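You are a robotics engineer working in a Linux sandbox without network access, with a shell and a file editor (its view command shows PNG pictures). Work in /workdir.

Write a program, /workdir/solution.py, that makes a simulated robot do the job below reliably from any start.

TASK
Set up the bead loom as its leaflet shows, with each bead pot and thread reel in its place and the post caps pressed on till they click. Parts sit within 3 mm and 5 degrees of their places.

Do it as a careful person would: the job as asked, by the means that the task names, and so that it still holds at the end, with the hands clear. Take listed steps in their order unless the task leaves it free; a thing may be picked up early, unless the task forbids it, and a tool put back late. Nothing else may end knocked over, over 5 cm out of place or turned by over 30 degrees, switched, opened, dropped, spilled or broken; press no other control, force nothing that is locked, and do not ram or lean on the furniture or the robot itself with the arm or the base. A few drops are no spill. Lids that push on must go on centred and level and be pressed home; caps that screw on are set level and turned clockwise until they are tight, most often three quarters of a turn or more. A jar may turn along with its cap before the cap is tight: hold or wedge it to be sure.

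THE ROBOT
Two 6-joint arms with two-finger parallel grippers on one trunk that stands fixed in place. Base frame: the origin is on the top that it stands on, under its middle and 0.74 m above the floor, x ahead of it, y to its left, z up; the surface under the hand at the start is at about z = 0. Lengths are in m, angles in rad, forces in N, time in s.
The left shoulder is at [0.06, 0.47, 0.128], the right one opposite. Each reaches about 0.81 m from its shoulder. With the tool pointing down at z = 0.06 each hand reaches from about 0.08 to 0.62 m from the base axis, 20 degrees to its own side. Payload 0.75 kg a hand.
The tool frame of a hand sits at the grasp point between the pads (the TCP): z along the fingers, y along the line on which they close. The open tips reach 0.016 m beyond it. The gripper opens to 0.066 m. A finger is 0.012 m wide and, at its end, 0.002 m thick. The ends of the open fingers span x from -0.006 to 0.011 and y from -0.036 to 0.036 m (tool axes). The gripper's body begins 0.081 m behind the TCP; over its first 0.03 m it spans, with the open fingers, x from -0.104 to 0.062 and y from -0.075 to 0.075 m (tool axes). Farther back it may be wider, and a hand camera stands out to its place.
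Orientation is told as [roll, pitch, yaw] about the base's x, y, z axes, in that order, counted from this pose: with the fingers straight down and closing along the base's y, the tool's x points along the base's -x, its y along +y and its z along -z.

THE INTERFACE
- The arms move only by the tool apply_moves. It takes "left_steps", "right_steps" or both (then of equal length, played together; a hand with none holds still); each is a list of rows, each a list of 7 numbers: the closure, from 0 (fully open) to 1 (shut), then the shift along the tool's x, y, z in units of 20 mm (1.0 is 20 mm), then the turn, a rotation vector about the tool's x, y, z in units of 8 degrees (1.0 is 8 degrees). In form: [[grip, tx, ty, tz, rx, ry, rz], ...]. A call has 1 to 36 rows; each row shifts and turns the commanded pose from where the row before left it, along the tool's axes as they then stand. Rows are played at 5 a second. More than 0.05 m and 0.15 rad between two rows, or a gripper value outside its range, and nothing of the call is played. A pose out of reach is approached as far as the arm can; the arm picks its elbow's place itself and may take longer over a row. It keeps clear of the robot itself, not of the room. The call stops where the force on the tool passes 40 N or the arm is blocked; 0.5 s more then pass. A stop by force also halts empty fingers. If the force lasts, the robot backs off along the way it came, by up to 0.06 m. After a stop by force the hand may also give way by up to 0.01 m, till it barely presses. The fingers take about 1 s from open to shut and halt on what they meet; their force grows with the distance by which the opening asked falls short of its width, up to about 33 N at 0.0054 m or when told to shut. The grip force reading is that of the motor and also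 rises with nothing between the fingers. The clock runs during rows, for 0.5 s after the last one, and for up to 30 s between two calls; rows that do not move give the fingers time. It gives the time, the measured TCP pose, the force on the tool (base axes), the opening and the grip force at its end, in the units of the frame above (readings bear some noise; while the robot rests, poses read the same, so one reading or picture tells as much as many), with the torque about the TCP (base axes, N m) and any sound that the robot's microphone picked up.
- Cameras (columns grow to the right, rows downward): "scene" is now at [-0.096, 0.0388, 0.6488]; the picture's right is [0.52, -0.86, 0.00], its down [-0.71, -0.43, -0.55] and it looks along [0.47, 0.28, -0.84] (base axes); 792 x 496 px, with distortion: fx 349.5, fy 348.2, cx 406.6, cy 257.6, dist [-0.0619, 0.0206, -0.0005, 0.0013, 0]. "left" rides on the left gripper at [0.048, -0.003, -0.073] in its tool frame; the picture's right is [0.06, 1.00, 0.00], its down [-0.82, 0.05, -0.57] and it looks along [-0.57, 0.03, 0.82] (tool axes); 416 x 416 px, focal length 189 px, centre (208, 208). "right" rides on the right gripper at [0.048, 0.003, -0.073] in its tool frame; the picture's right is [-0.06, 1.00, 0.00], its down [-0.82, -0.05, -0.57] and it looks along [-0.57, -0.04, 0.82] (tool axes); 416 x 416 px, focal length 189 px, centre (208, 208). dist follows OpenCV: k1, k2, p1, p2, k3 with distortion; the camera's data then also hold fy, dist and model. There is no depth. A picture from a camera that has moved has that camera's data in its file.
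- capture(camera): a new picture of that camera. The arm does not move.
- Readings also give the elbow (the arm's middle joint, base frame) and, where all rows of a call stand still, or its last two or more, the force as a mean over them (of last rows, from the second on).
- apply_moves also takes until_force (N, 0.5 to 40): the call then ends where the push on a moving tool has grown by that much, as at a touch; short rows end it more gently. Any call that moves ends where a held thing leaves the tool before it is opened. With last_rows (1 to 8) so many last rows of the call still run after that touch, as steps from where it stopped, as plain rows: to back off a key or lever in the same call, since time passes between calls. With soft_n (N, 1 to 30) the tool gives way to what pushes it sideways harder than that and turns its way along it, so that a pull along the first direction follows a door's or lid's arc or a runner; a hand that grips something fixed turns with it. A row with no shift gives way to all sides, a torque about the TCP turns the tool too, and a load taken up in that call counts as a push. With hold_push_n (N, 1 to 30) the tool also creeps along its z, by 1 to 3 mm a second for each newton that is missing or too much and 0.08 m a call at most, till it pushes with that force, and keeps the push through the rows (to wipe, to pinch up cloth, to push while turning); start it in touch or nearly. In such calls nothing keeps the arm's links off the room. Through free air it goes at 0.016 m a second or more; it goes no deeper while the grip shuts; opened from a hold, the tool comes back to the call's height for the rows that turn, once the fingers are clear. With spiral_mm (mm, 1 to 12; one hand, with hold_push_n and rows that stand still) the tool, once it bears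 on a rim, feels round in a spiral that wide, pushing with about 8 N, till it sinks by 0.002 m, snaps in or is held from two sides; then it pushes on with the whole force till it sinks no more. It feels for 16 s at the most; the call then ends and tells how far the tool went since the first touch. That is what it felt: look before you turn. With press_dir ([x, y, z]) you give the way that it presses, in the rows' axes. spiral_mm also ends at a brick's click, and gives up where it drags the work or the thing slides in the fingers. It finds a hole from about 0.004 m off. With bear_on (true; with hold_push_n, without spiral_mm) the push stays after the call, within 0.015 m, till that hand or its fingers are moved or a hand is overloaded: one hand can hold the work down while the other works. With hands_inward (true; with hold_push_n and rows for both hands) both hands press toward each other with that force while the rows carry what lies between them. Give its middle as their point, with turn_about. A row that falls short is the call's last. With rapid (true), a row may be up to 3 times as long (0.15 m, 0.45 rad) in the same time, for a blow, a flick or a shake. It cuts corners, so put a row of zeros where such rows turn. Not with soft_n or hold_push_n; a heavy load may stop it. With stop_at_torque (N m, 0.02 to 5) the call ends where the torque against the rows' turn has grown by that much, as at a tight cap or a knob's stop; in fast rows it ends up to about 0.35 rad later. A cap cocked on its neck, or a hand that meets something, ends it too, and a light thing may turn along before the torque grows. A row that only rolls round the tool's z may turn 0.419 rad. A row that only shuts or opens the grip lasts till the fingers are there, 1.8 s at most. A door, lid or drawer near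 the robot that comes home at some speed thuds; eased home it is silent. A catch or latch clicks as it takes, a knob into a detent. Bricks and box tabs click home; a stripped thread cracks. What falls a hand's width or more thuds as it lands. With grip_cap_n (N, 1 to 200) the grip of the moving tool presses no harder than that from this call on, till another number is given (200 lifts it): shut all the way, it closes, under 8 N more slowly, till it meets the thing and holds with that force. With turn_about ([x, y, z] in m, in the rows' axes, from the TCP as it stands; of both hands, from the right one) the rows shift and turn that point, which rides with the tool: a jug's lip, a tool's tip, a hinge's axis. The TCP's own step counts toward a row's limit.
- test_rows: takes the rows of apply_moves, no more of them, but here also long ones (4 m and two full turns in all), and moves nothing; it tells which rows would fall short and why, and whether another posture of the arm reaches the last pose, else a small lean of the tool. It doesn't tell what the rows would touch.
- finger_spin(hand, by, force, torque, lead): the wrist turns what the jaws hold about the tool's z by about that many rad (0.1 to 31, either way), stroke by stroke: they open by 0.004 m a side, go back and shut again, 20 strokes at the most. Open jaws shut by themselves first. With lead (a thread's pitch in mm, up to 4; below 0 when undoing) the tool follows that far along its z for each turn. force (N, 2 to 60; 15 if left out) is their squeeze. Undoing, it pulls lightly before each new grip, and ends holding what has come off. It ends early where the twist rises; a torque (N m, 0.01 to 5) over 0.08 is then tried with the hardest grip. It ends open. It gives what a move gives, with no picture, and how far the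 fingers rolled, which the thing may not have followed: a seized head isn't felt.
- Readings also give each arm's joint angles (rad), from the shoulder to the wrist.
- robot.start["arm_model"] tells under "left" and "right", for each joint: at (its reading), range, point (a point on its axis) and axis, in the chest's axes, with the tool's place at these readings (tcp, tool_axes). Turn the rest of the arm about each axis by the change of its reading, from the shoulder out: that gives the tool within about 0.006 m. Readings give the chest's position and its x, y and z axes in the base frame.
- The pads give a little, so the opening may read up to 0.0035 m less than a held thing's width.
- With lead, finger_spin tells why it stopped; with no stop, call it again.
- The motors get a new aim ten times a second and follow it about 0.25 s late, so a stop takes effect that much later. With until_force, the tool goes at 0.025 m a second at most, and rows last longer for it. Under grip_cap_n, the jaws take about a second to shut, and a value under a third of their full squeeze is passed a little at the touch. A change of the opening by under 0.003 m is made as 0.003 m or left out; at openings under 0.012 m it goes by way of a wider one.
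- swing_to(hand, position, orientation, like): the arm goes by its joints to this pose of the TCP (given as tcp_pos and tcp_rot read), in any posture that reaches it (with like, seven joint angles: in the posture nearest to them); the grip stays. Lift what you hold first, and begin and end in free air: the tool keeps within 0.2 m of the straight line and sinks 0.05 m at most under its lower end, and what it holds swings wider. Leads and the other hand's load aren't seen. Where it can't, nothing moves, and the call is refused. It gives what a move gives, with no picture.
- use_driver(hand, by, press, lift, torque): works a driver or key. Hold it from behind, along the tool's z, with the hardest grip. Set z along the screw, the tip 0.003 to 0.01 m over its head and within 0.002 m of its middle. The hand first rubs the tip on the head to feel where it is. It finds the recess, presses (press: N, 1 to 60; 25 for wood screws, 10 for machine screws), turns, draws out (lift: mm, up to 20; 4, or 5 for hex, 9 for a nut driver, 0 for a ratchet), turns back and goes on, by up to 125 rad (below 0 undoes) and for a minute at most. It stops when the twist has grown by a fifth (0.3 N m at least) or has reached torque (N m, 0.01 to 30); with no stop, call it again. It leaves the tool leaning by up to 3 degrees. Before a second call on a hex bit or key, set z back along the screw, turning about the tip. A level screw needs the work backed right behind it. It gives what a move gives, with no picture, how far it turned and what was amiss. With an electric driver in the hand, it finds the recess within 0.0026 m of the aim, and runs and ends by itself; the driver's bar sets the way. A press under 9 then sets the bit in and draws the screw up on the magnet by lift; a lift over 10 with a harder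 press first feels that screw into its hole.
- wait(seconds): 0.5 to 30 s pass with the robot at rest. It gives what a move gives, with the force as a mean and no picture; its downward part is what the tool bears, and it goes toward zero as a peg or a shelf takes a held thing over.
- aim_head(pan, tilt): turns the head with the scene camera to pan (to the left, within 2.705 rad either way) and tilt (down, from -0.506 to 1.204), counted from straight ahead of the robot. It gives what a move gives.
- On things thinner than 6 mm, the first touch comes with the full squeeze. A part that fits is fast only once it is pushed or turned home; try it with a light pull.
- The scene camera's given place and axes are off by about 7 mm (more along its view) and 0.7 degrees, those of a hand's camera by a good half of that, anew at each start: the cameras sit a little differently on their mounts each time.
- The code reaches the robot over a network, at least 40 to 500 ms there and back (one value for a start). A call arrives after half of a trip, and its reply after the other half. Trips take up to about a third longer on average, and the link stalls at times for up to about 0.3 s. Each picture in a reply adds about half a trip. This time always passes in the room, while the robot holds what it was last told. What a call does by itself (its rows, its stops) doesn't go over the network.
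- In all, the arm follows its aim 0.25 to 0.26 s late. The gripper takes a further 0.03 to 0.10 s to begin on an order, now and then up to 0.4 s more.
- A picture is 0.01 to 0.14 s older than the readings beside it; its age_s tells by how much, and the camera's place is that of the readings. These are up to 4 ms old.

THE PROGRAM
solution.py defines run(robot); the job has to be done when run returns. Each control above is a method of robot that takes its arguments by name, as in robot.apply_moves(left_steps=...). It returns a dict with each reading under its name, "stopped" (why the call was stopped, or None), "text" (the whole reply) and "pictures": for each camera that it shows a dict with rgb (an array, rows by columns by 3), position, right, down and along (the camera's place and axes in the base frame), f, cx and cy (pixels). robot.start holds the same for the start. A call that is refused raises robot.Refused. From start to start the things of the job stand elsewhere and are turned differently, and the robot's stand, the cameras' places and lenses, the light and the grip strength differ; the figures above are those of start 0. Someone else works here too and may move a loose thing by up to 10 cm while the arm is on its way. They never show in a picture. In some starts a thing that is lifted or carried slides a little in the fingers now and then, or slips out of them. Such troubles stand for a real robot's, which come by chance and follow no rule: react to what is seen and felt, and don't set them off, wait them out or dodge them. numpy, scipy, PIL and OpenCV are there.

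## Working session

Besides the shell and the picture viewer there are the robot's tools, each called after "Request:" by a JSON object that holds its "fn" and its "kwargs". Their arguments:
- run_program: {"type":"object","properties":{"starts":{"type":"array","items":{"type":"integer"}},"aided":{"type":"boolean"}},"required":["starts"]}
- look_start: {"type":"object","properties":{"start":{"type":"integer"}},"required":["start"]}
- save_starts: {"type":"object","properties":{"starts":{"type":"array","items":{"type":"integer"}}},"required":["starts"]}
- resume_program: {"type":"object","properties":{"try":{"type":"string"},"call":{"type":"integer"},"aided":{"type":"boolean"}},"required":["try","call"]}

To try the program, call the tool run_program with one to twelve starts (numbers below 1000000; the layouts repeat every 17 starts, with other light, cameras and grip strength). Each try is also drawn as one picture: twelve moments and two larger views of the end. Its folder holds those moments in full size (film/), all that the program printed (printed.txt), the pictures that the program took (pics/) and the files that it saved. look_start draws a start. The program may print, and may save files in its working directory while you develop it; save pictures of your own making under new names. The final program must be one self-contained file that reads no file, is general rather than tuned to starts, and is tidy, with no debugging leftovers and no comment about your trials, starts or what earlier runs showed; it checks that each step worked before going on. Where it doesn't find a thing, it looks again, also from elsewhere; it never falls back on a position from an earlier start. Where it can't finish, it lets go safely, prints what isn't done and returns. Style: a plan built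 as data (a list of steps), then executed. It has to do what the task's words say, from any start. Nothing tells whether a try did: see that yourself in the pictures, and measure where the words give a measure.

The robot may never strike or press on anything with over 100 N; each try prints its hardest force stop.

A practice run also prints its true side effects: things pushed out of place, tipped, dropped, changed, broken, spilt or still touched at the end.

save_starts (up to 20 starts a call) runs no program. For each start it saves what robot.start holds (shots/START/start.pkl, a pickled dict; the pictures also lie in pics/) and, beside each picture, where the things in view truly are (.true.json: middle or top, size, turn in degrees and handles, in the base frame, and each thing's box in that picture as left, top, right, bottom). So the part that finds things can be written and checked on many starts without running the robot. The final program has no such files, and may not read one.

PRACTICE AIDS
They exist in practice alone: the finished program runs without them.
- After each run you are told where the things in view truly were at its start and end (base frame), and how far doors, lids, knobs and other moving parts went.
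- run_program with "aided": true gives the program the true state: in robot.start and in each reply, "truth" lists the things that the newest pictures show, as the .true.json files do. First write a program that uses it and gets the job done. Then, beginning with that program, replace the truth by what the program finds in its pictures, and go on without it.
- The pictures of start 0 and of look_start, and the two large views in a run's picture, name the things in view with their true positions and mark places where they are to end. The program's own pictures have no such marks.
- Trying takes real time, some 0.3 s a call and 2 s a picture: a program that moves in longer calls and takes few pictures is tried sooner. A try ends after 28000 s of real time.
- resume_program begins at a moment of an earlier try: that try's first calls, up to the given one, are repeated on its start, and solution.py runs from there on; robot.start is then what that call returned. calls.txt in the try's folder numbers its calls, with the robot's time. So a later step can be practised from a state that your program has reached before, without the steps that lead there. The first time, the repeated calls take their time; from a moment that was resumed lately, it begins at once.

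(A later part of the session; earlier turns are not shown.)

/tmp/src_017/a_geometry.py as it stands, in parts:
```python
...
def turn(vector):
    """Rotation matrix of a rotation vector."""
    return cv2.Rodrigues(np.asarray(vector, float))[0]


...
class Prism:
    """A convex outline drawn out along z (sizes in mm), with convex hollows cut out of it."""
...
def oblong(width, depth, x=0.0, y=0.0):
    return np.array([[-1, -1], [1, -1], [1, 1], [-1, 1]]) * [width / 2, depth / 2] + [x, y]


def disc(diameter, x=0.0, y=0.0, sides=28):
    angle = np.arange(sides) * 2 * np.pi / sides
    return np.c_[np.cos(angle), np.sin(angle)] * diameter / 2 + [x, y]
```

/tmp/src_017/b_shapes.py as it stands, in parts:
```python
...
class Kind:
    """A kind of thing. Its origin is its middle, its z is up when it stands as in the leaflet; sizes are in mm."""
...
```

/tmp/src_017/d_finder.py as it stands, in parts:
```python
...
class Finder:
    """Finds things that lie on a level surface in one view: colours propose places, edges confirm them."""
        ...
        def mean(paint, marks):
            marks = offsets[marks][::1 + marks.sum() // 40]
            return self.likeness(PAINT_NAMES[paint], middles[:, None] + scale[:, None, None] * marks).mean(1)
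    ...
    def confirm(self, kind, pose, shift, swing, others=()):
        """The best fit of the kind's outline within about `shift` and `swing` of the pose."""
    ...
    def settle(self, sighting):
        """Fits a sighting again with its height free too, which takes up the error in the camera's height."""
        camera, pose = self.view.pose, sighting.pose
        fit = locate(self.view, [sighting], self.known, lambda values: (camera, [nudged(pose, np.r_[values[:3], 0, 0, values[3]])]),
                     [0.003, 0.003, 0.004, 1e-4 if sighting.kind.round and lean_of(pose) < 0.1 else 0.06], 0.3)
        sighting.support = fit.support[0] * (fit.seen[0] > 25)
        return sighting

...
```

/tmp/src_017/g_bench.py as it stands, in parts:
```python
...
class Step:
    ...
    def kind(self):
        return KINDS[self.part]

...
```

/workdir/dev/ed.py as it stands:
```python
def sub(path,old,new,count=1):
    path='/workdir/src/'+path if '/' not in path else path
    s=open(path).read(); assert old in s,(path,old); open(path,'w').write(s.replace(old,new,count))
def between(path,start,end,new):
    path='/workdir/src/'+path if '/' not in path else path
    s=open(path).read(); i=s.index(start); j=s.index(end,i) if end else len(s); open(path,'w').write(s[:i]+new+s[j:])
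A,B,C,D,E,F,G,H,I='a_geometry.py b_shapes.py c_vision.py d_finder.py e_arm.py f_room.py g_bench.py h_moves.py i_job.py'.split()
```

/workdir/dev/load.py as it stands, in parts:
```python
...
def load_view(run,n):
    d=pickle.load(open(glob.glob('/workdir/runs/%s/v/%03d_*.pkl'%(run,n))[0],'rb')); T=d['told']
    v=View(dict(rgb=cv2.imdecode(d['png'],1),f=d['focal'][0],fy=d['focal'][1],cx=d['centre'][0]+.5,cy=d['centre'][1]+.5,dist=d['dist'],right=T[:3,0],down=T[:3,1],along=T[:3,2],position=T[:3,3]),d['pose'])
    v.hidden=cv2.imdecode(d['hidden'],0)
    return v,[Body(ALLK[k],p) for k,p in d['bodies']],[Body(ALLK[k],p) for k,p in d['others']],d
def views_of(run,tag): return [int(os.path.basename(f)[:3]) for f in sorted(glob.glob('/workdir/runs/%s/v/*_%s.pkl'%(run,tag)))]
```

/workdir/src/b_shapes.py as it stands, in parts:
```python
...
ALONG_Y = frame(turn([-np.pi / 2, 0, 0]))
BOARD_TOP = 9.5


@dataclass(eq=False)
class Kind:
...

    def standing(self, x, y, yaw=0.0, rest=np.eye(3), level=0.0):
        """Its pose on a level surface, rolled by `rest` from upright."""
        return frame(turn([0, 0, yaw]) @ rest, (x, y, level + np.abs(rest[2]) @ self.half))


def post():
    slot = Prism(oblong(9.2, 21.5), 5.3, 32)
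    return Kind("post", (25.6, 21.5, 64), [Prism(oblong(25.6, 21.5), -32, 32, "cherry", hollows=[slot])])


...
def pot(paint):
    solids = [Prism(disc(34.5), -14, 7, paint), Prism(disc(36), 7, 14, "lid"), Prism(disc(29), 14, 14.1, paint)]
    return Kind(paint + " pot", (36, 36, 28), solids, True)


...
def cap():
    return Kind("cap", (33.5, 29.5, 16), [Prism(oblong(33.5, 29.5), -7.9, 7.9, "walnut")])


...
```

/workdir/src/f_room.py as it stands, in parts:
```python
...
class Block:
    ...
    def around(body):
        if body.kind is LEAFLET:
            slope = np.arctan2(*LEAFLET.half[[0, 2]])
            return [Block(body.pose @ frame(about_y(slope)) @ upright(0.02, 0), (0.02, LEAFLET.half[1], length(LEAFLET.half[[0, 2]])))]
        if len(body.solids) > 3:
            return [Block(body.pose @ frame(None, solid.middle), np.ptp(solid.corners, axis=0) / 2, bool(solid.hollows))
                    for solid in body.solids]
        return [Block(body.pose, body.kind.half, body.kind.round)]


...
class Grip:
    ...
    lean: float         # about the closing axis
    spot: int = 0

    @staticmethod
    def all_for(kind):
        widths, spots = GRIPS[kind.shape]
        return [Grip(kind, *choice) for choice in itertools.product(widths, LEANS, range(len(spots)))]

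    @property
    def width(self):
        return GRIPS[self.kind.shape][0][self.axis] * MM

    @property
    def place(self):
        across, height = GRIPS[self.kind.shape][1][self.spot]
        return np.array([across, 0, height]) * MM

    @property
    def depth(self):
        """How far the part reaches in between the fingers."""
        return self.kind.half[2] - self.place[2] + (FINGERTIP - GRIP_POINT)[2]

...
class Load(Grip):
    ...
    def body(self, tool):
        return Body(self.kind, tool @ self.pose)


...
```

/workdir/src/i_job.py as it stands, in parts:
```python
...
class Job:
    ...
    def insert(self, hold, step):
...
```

View /workdir/tmp/a.png

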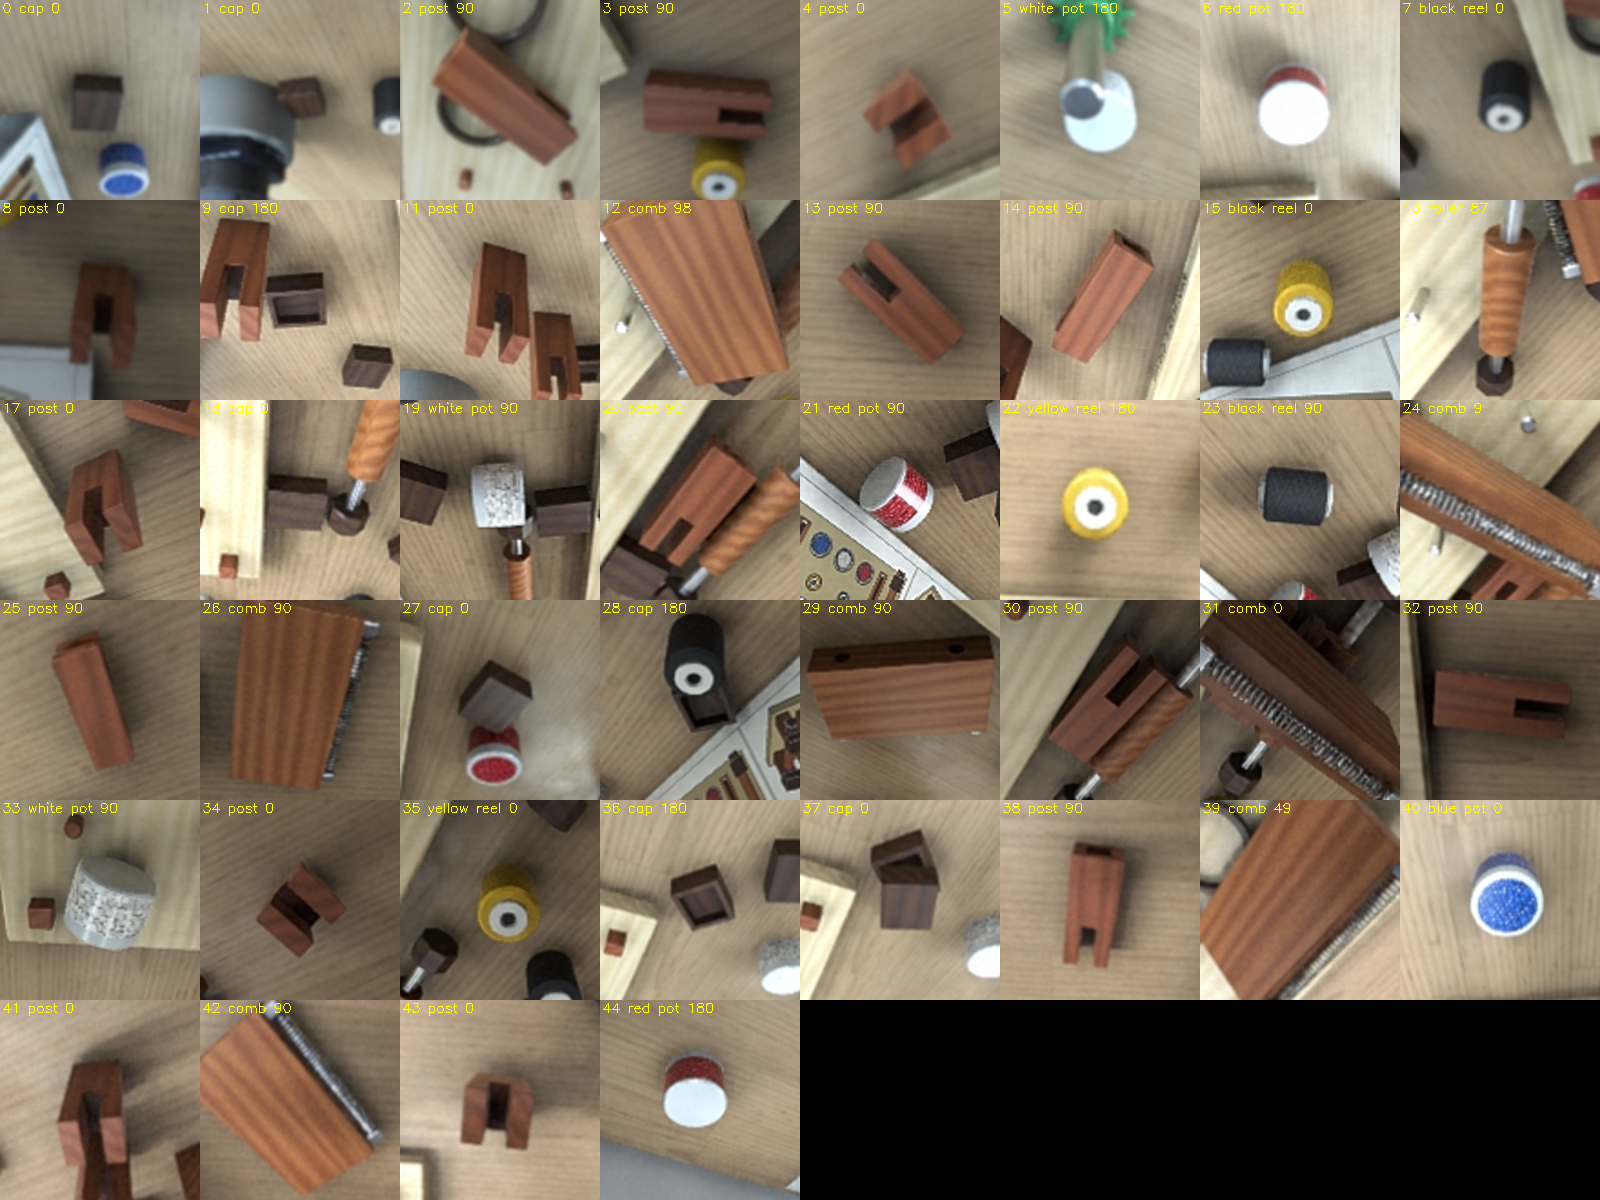

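```bash
cd /workdir && cp -r src /tmp/src_020 && python3 - <<'EOF'
import sys; sys.path.insert(0,'dev')
from ed import *
sub(B,'''    slot = Prism(oblong(9.2, 21.5), 5.3, 32)
    return Kind("post", (25.6, 21.5, 64), [Prism(oblong(25.6, 21.5), -32, 32, "cherry", hollows=[slot])])''','''    slot, socket = Prism(oblong(9.2, 21.5), 5.3, 32), Prism(oblong(12, 12), -32, -19)
    return Kind("post", (25.6, 21.5, 64), [Prism(oblong(25.6, 21.5), -32, 32, "cherry", hollows=[slot, socket])])''')
sub(B,'''    solids = [Prism(disc(34.5), -14, 7, paint), Prism(disc(36), 7, 14, "lid"), Prism(disc(29), 14, 14.1, paint)]
''','''    solids = [Prism(disc(34.5), -12, 7, paint), Prism(disc(36), 7, 14, "lid"), Prism(disc(35.5), -14, -12, "lid"),
              Prism(disc(29), 14, 14.1, paint)]
''')
sub(B,'''    return Kind("cap", (33.5, 29.5, 16), [Prism(oblong(33.5, 29.5), -7.9, 7.9, "walnut")])''','''    socket = Prism(oblong(26.4, 22.4), -7.9, 0)
    return Kind("cap", (33.5, 29.5, 16), [Prism(oblong(33.5, 29.5), -7.9, 7.9, "walnut", hollows=[socket])])''')
sub(B,'''    def standing(self, x, y''','''    @property
    def rests(self):
        """The rolls from upright in which it can lie on a level surface and look different."""
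        return [RESTS[number] for number in {"roller": [0], "reel": [0, 1], "pot": [0, 1, 3]}.get(self.shape, range(4))]

    def standing(self, x, y''')
sub(B,'''BOARD_TOP = 9.5
''','''BOARD_TOP = 9.5
RESTS = [turn(np.pi / 2 * np.array(way)) for way in ((0, 0, 0), (0, -1, 0), (1, 0, 0), (0, 2, 0))]      # z, x, y and -z up
''')
sub(F,'''        if len(body.solids) > 3:''','''        if body.kind.shape in ("loom", "comb", "roller"):''')
EOF
cat > dev/t33.py <<'EOF'
# effect of shape changes on saved spot views
import sys; sys.path.insert(0,'dev')
from load import *
import collections
R=collections.defaultdict(list)
for run in sorted(glob.glob('runs/019*')):
    run=run[5:]
    for n in views_of(run,'spot'):
        v,b,o,d=load_view(run,n); k=b[0].kind
        if k.shape not in('pot','cap','post'): continue
        f=Finder(v,o); s=f.settle(f.confirm(k,b[0].pose,0.005,0 if k.round else 0.2)); R[k.name].append((s.support,s.colour,*(1000*(s.at-b[0].at))))
for k,r in R.items(): r=np.array(r); print(k,len(r),r.mean(0),r.min(0)[:2],r.std(0)[2:])
EOF
python3 dev/t33.py; mv src /tmp/src_new; cp -r /tmp/src_020 src; python3 dev/t33.py; rm -r src; mv /tmp/src_new src
```

```text
red pot 16 [0.83 0.77 0.11 0.06 0.31] [0.66 0.56] [0.39 0.26 0.49]
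white pot 16 [ 0.87  0.96  0.23 -0.03 -0.47] [0.68 0.86] [0.3  0.34 0.4 ]
blue pot 16 [0.76 0.85 0.06 0.06 0.23] [0.57 0.58] [0.43 0.31 0.41]
post 78 [0.96 0.65 0.01 0.04 0.18] [0.84 0.15] [0.1  0.14 0.41]
cap 71 [ 0.95  0.78 -0.    0.03  0.36] [0.55 0.25] [0.16 0.19 0.51]
red pot 16 [0.89 0.78 0.03 0.04 0.19] [0.72 0.57] [0.17 0.16 0.35]
white pot 16 [ 0.88  0.96  0.02 -0.01 -0.06] [0.72 0.88] [0.08 0.1  0.21]
blue pot 16 [0.77 0.86 0.02 0.03 0.16] [0.54 0.57] [0.24 0.16 0.35]
post 78 [0.96 0.65 0.01 0.04 0.18] [0.84 0.15] [0.1  0.14 0.41]
cap 71 [ 0.95  0.78 -0.    0.03  0.36] [0.55 0.25] [0.16 0.19 0.51]
```

```bash
cd /workdir && wc -l src/*.py && cat src/a_geometry.py src/b_shapes.py
```

```text
   144 src/a_geometry.py
   116 src/b_shapes.py
   294 src/c_vision.py
   177 src/d_finder.py
   286 src/e_arm.py
   279 src/f_room.py
   211 src/g_bench.py
   216 src/h_moves.py
   454 src/i_job.py
  2177 total
import functools
import itertools
import math
from dataclasses import dataclass, field

import cv2
import numpy as np
from scipy.spatial.transform import Rotation

cv2.setNumThreads(1)

MM = 0.001
UP = np.array([0.0, 0.0, 1.0])


# ---------------------------------------------------------------- poses

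def turn(vector):
    """Rotation matrix of a rotation vector."""
    return cv2.Rodrigues(np.asarray(vector, float))[0]


def turn_vector(matrix):
    return Rotation.from_matrix(matrix).as_rotvec()


def frame(rotation=None, position=(0, 0, 0)):
    pose = np.eye(4)
    if rotation is not None:
        pose[:3, :3] = rotation
    pose[:3, 3] = position
    return pose


def upright(x, y, z=0.0, yaw=0.0):
    return frame(turn([0, 0, yaw]), (x, y, z))


def inverse(pose):
    return frame(pose[:3, :3].T, -pose[:3, :3].T @ pose[:3, 3])


def carry(pose, points):
    return np.asarray(points) @ pose[:3, :3].T + pose[:3, 3]


def shifted(pose, shift):
    return frame(pose[:3, :3], pose[:3, 3] + shift)


def nudged(pose, step):
    """The pose shifted by step[:3] and turned about its origin by step[3:], both in the outer axes."""
    return frame(turn(step[3:]) @ pose[:3, :3], pose[:3, 3] + step[:3])


def difference(pose, other):
    """The step that nudges `other` into `pose`."""
    return np.r_[pose[:3, 3] - other[:3, 3], turn_vector(pose[:3, :3] @ other[:3, :3].T)]


def yaw_of(pose):
    return np.arctan2(pose[1, 0], pose[0, 0])


def lean_of(pose):
    return np.arccos(np.clip(pose[2, 2], -1, 1))


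def wrapped(angle, period=2 * np.pi):
    return (angle + period / 2) % period - period / 2


def length(vector):
    return float(np.linalg.norm(vector))


def unit(vectors):
    return vectors / np.linalg.norm(vectors, axis=-1, keepdims=True)


# ---------------------------------------------------------------- solids

class Prism:
    """A convex outline drawn out along z (sizes in mm), with convex hollows cut out of it."""

    def __init__(self, outline, bottom, top, paint=None, place=None, hollows=(), top_outline=None):
        outline = np.asarray(outline, float)
        above = outline if top_outline is None else np.asarray(top_outline, float)
        n = len(outline)
        corners = np.vstack([np.c_[outline, np.full(n, bottom)], np.c_[above, np.full(n, top)]]) * MM
        if place is not None:
            corners = carry(place, corners)
        this, after = np.arange(n), (np.arange(n) + 1) % n
        axis = np.cross(corners[1] - corners[0], corners[2] - corners[1])
        normals = np.vstack([np.cross(corners[after] - corners[this], corners[this + n] - corners[this]), -axis, axis])
        self.normals = normals / np.linalg.norm(normals, axis=1)[:, None]
        self.offsets = (self.normals * corners[np.r_[this, 0, n]]).sum(1)
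        self.ends = np.vstack([np.c_[this, after], np.c_[this + n, after + n], np.c_[after, after + n]])
        self.faces = np.vstack([np.c_[this, np.full(n, n)], np.c_[this, np.full(n, n + 1)], np.c_[this, after]])
        self.smooth = np.r_[np.zeros(2 * n, bool), np.full(n, n > 8)]
        self.corners, self.paint, self.hollows = corners, paint, hollows
        self.middle = corners.mean(0)
        self.radius = np.linalg.norm(corners - self.middle, axis=1).max()

    def _span(self, origin, rays):
        slope = rays @ self.normals.T
        slope[np.abs(slope) < 1e-12] = 1e-12
        reach = (self.offsets - self.normals @ origin) / slope
        entry, leave = np.where(slope < 0, reach, -np.inf), np.where(slope > 0, reach, np.inf)
        return entry.max(1), leave.min(1), entry.argmax(1), leave.argmin(1)

    def cast(self, origin, rays):
        """How far each unit ray goes before it meets the prism, and the normal there."""
        near, far, face, _ = self._span(origin, rays)
        normal = self.normals[face]
        for hollow in self.hollows:
            start, end, _, wall = hollow._span(origin, rays)
            inside = (start <= near + 1e-6) & (near < end)
            near = np.where(inside, end + 2e-6, near)
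            normal[inside] = -hollow.normals[wall[inside]]
        return np.where((near < far) & (near > 0), near, np.inf), normal

    def edges(self, eye):
        """End points of the edges that may show from `eye`."""
        found = []
        for prism in (self, *self.hollows):
            facing = (prism.normals @ eye > prism.offsets)[prism.faces]
            shows = facing.any(1) if prism is self else np.ones(len(facing), bool)
            shows &= ~prism.smooth | (facing[:, 0] != facing[:, 1])
            found.append(prism.corners[prism.ends[shows]])
        return np.vstack(found)

    def depth_outside(self, points):
        """A lower bound of each point's distance from the prism; below zero inside it."""
        return (points @ self.normals.T - self.offsets).max(1)


def oblong(width, depth, x=0.0, y=0.0):
    return np.array([[-1, -1], [1, -1], [1, 1], [-1, 1]]) * [width / 2, depth / 2] + [x, y]


def disc(diameter, x=0.0, y=0.0, sides=28):
    angle = np.arange(sides) * 2 * np.pi / sides
    return np.c_[np.cos(angle), np.sin(angle)] * diameter / 2 + [x, y]


# ---------------------------------------------------------------- the kit

# Each paint's brightness, redness and yellowness against the table's (log units), and how far the last two vary.
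PAINTS = {
    "table": (0.0, 0.0, 0.0, 0.04, 0.05), "pine": (0.35, -0.07, -0.01, 0.03, 0.04), "pin": (0.0, -0.09, -0.02, 0.05, 0.06),
    "cherry": (-0.54, 0.31, 0.10, 0.08, 0.08), "mahogany": (-0.42, 0.27, 0.17, 0.07, 0.08),
    "walnut": (-0.66, 0.04, -0.09, 0.07, 0.08), "barrel": (-0.2, 0.24, 0.12, 0.06, 0.07),
    "steel": (0.1, -0.14, -0.19, 0.06, 0.06), "spring": (-0.2, -0.1, -0.18, 0.08, 0.07),
    "lid": (0.38, -0.14, -0.2, 0.07, 0.07), "white": (0.33, -0.13, -0.18, 0.06, 0.07), "paper": (0.35, -0.14, -0.17, 0.06, 0.07),
    "red": (-0.3, 0.55, -0.24, 0.25, 0.11), "blue": (-0.3, -0.42, -0.7, 0.18, 0.25), "yellow": (-0.2, 0.05, 0.8, 0.08, 0.25),
    "black": (-1.1, -0.13, -0.22, 0.06, 0.07), "finger": (-1.15, -0.12, -0.18, 0.06, 0.07),
}
GLARE = {"red": [(0.2, 0.2, -0.18, 0.1, 0.08)], "blue": [(0.15, -0.26, -0.42, 0.08, 0.08)],
         "white": [(0.45, -0.05, -0.08, 0.04, 0.04)], "lid": [(0.45, -0.05, -0.08, 0.05, 0.05)]}
BOTH = (-1, 1)
ALONG_Y = frame(turn([-np.pi / 2, 0, 0]))
BOARD_TOP = 9.5
RESTS = [turn(np.pi / 2 * np.array(way)) for way in ((0, 0, 0), (0, -1, 0), (1, 0, 0), (0, 2, 0))]      # z, x, y and -z up


@dataclass(eq=False)
class Kind:
    """A kind of thing. Its origin is its middle, its z is up when it stands as in the leaflet; sizes are in mm."""
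    name: str
    size: tuple
    solids: list
    round: bool = False
    period: float = np.pi       # the turn about z after which it looks the same

    @property
    def shape(self):
        return self.name.split()[-1]

    @property
    def half(self):
        return np.array(self.size) * MM / 2

    @property
    def rests(self):
        """The rolls from upright in which it can lie on a level surface and look different."""
        return [RESTS[number] for number in {"roller": [0], "reel": [0, 1], "pot": [0, 1, 3]}.get(self.shape, range(4))]

    def standing(self, x, y, yaw=0.0, rest=np.eye(3), level=0.0):
        """Its pose on a level surface, rolled by `rest` from upright."""
        return frame(turn([0, 0, yaw]) @ rest, (x, y, level + np.abs(rest[2]) @ self.half))


def post():
    slot, socket = Prism(oblong(9.2, 21.5), 5.3, 32), Prism(oblong(12, 12), -32, -19)
    return Kind("post", (25.6, 21.5, 64), [Prism(oblong(25.6, 21.5), -32, 32, "cherry", hollows=[slot, socket])])


def comb():
    solids = [Prism(oblong(21.5, 96), -30, 22, "mahogany"), Prism(disc(6.4, 0, -27, 10), -40.5, 40.5, "spring", ALONG_Y)]
    for side in BOTH:
        end = oblong(9.4, 5.6, 0, side * 43.3)
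        solids += [Prism(end, 22, 29.5, "mahogany"), Prism(end, 29.5, 30, "steel")]
    return Kind("comb", (21.5, 96, 60), solids)


def roller():
    solids = [Prism(disc(20, sides=20), -33.2, 33.2, "barrel", ALONG_Y)]
    for side in BOTH:
        solids.append(Prism(disc(6.8, sides=12), *sorted((side * 33.2, side * 60.2)), "steel", ALONG_Y))
        solids.append(Prism(disc(23.6, sides=12), *sorted((side * 60.2, side * 75)), "walnut", ALONG_Y))
    return Kind("roller", (23, 150, 23), solids)


def pot(paint):
    solids = [Prism(disc(34.5), -12, 7, paint), Prism(disc(36), 7, 14, "lid"), Prism(disc(35.5), -14, -12, "lid"),
              Prism(disc(29), 14, 14.1, paint)]
    return Kind(paint + " pot", (36, 36, 28), solids, True)


def reel(paint):
    core = Prism(disc(18.4, sides=20), -19, 19, "lid", hollows=[Prism(disc(6.9, sides=12), -19, 19)])
    return Kind(paint + " reel", (29, 29, 38), [Prism(disc(29), -15, 15, paint), core], True)


def cap():
    socket = Prism(oblong(26.4, 22.4), -7.9, 0)
    return Kind("cap", (33.5, 29.5, 16), [Prism(oblong(33.5, 29.5), -7.9, 7.9, "walnut", hollows=[socket])])


def loom():
    """The loom's base: x runs along the board, and the rings are on its -y side."""
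    top = BOARD_TOP
    solids = [Prism(oblong(333.7, 134), -top, top, "pine")]
    for a, b in itertools.product(BOTH, BOTH):
        solids.append(Prism(oblong(11, 11, a * 145, b * 46), top, top + 12.2, "cherry"))
        solids.append(Prism(disc(7.3, a * 102, b * 30, 14), top, top + 11.7, "cherry"))
    solids += [Prism(disc(5.3, a * 35, 36, 12), top, top + 26.7, "pin") for a in BOTH]
    for x in (-56, 0, 56):
        solids.append(Prism(disc(44.7, x, -26), top, top + 6, "walnut", hollows=[Prism(disc(37.7, x, -26), top, top + 6)]))
    return Kind("loom", (334, 134, 2 * top), solids, period=2 * np.pi)


def leaflet():
    """A leaflet on its stand, leaning back along x."""
    wedge = Prism(oblong(174, 440), -126, 126, "paper", top_outline=oblong(2, 440, 86))
    return Kind("leaflet", (174, 440, 252), [wedge], period=2 * np.pi)


def fingers(opening):
    """The two fingers' front halves in the tool frame."""
    def section(side, x0, x1, y0, y1):
        return oblong(x1 - x0, y1 - y0, (x0 + x1) / 2, side * (y0 + y1 + opening / MM) / 2)
    return [Prism(section(side, -22.4, 19, 5.7, 27.3), -41, 15.7, "finger", top_outline=section(side, -2.05, 7.75, 0.1, 1.8))
            for side in BOTH]


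KINDS = {kind.name: kind for kind in (post(), comb(), roller(), cap(), pot("red"), pot("white"), pot("blue"),
                                      reel("black"), reel("yellow"))}
LOOM, LEAFLET, PEG = loom(), leaflet(), Kind("peg", (11, 11, 12.2), [])
```

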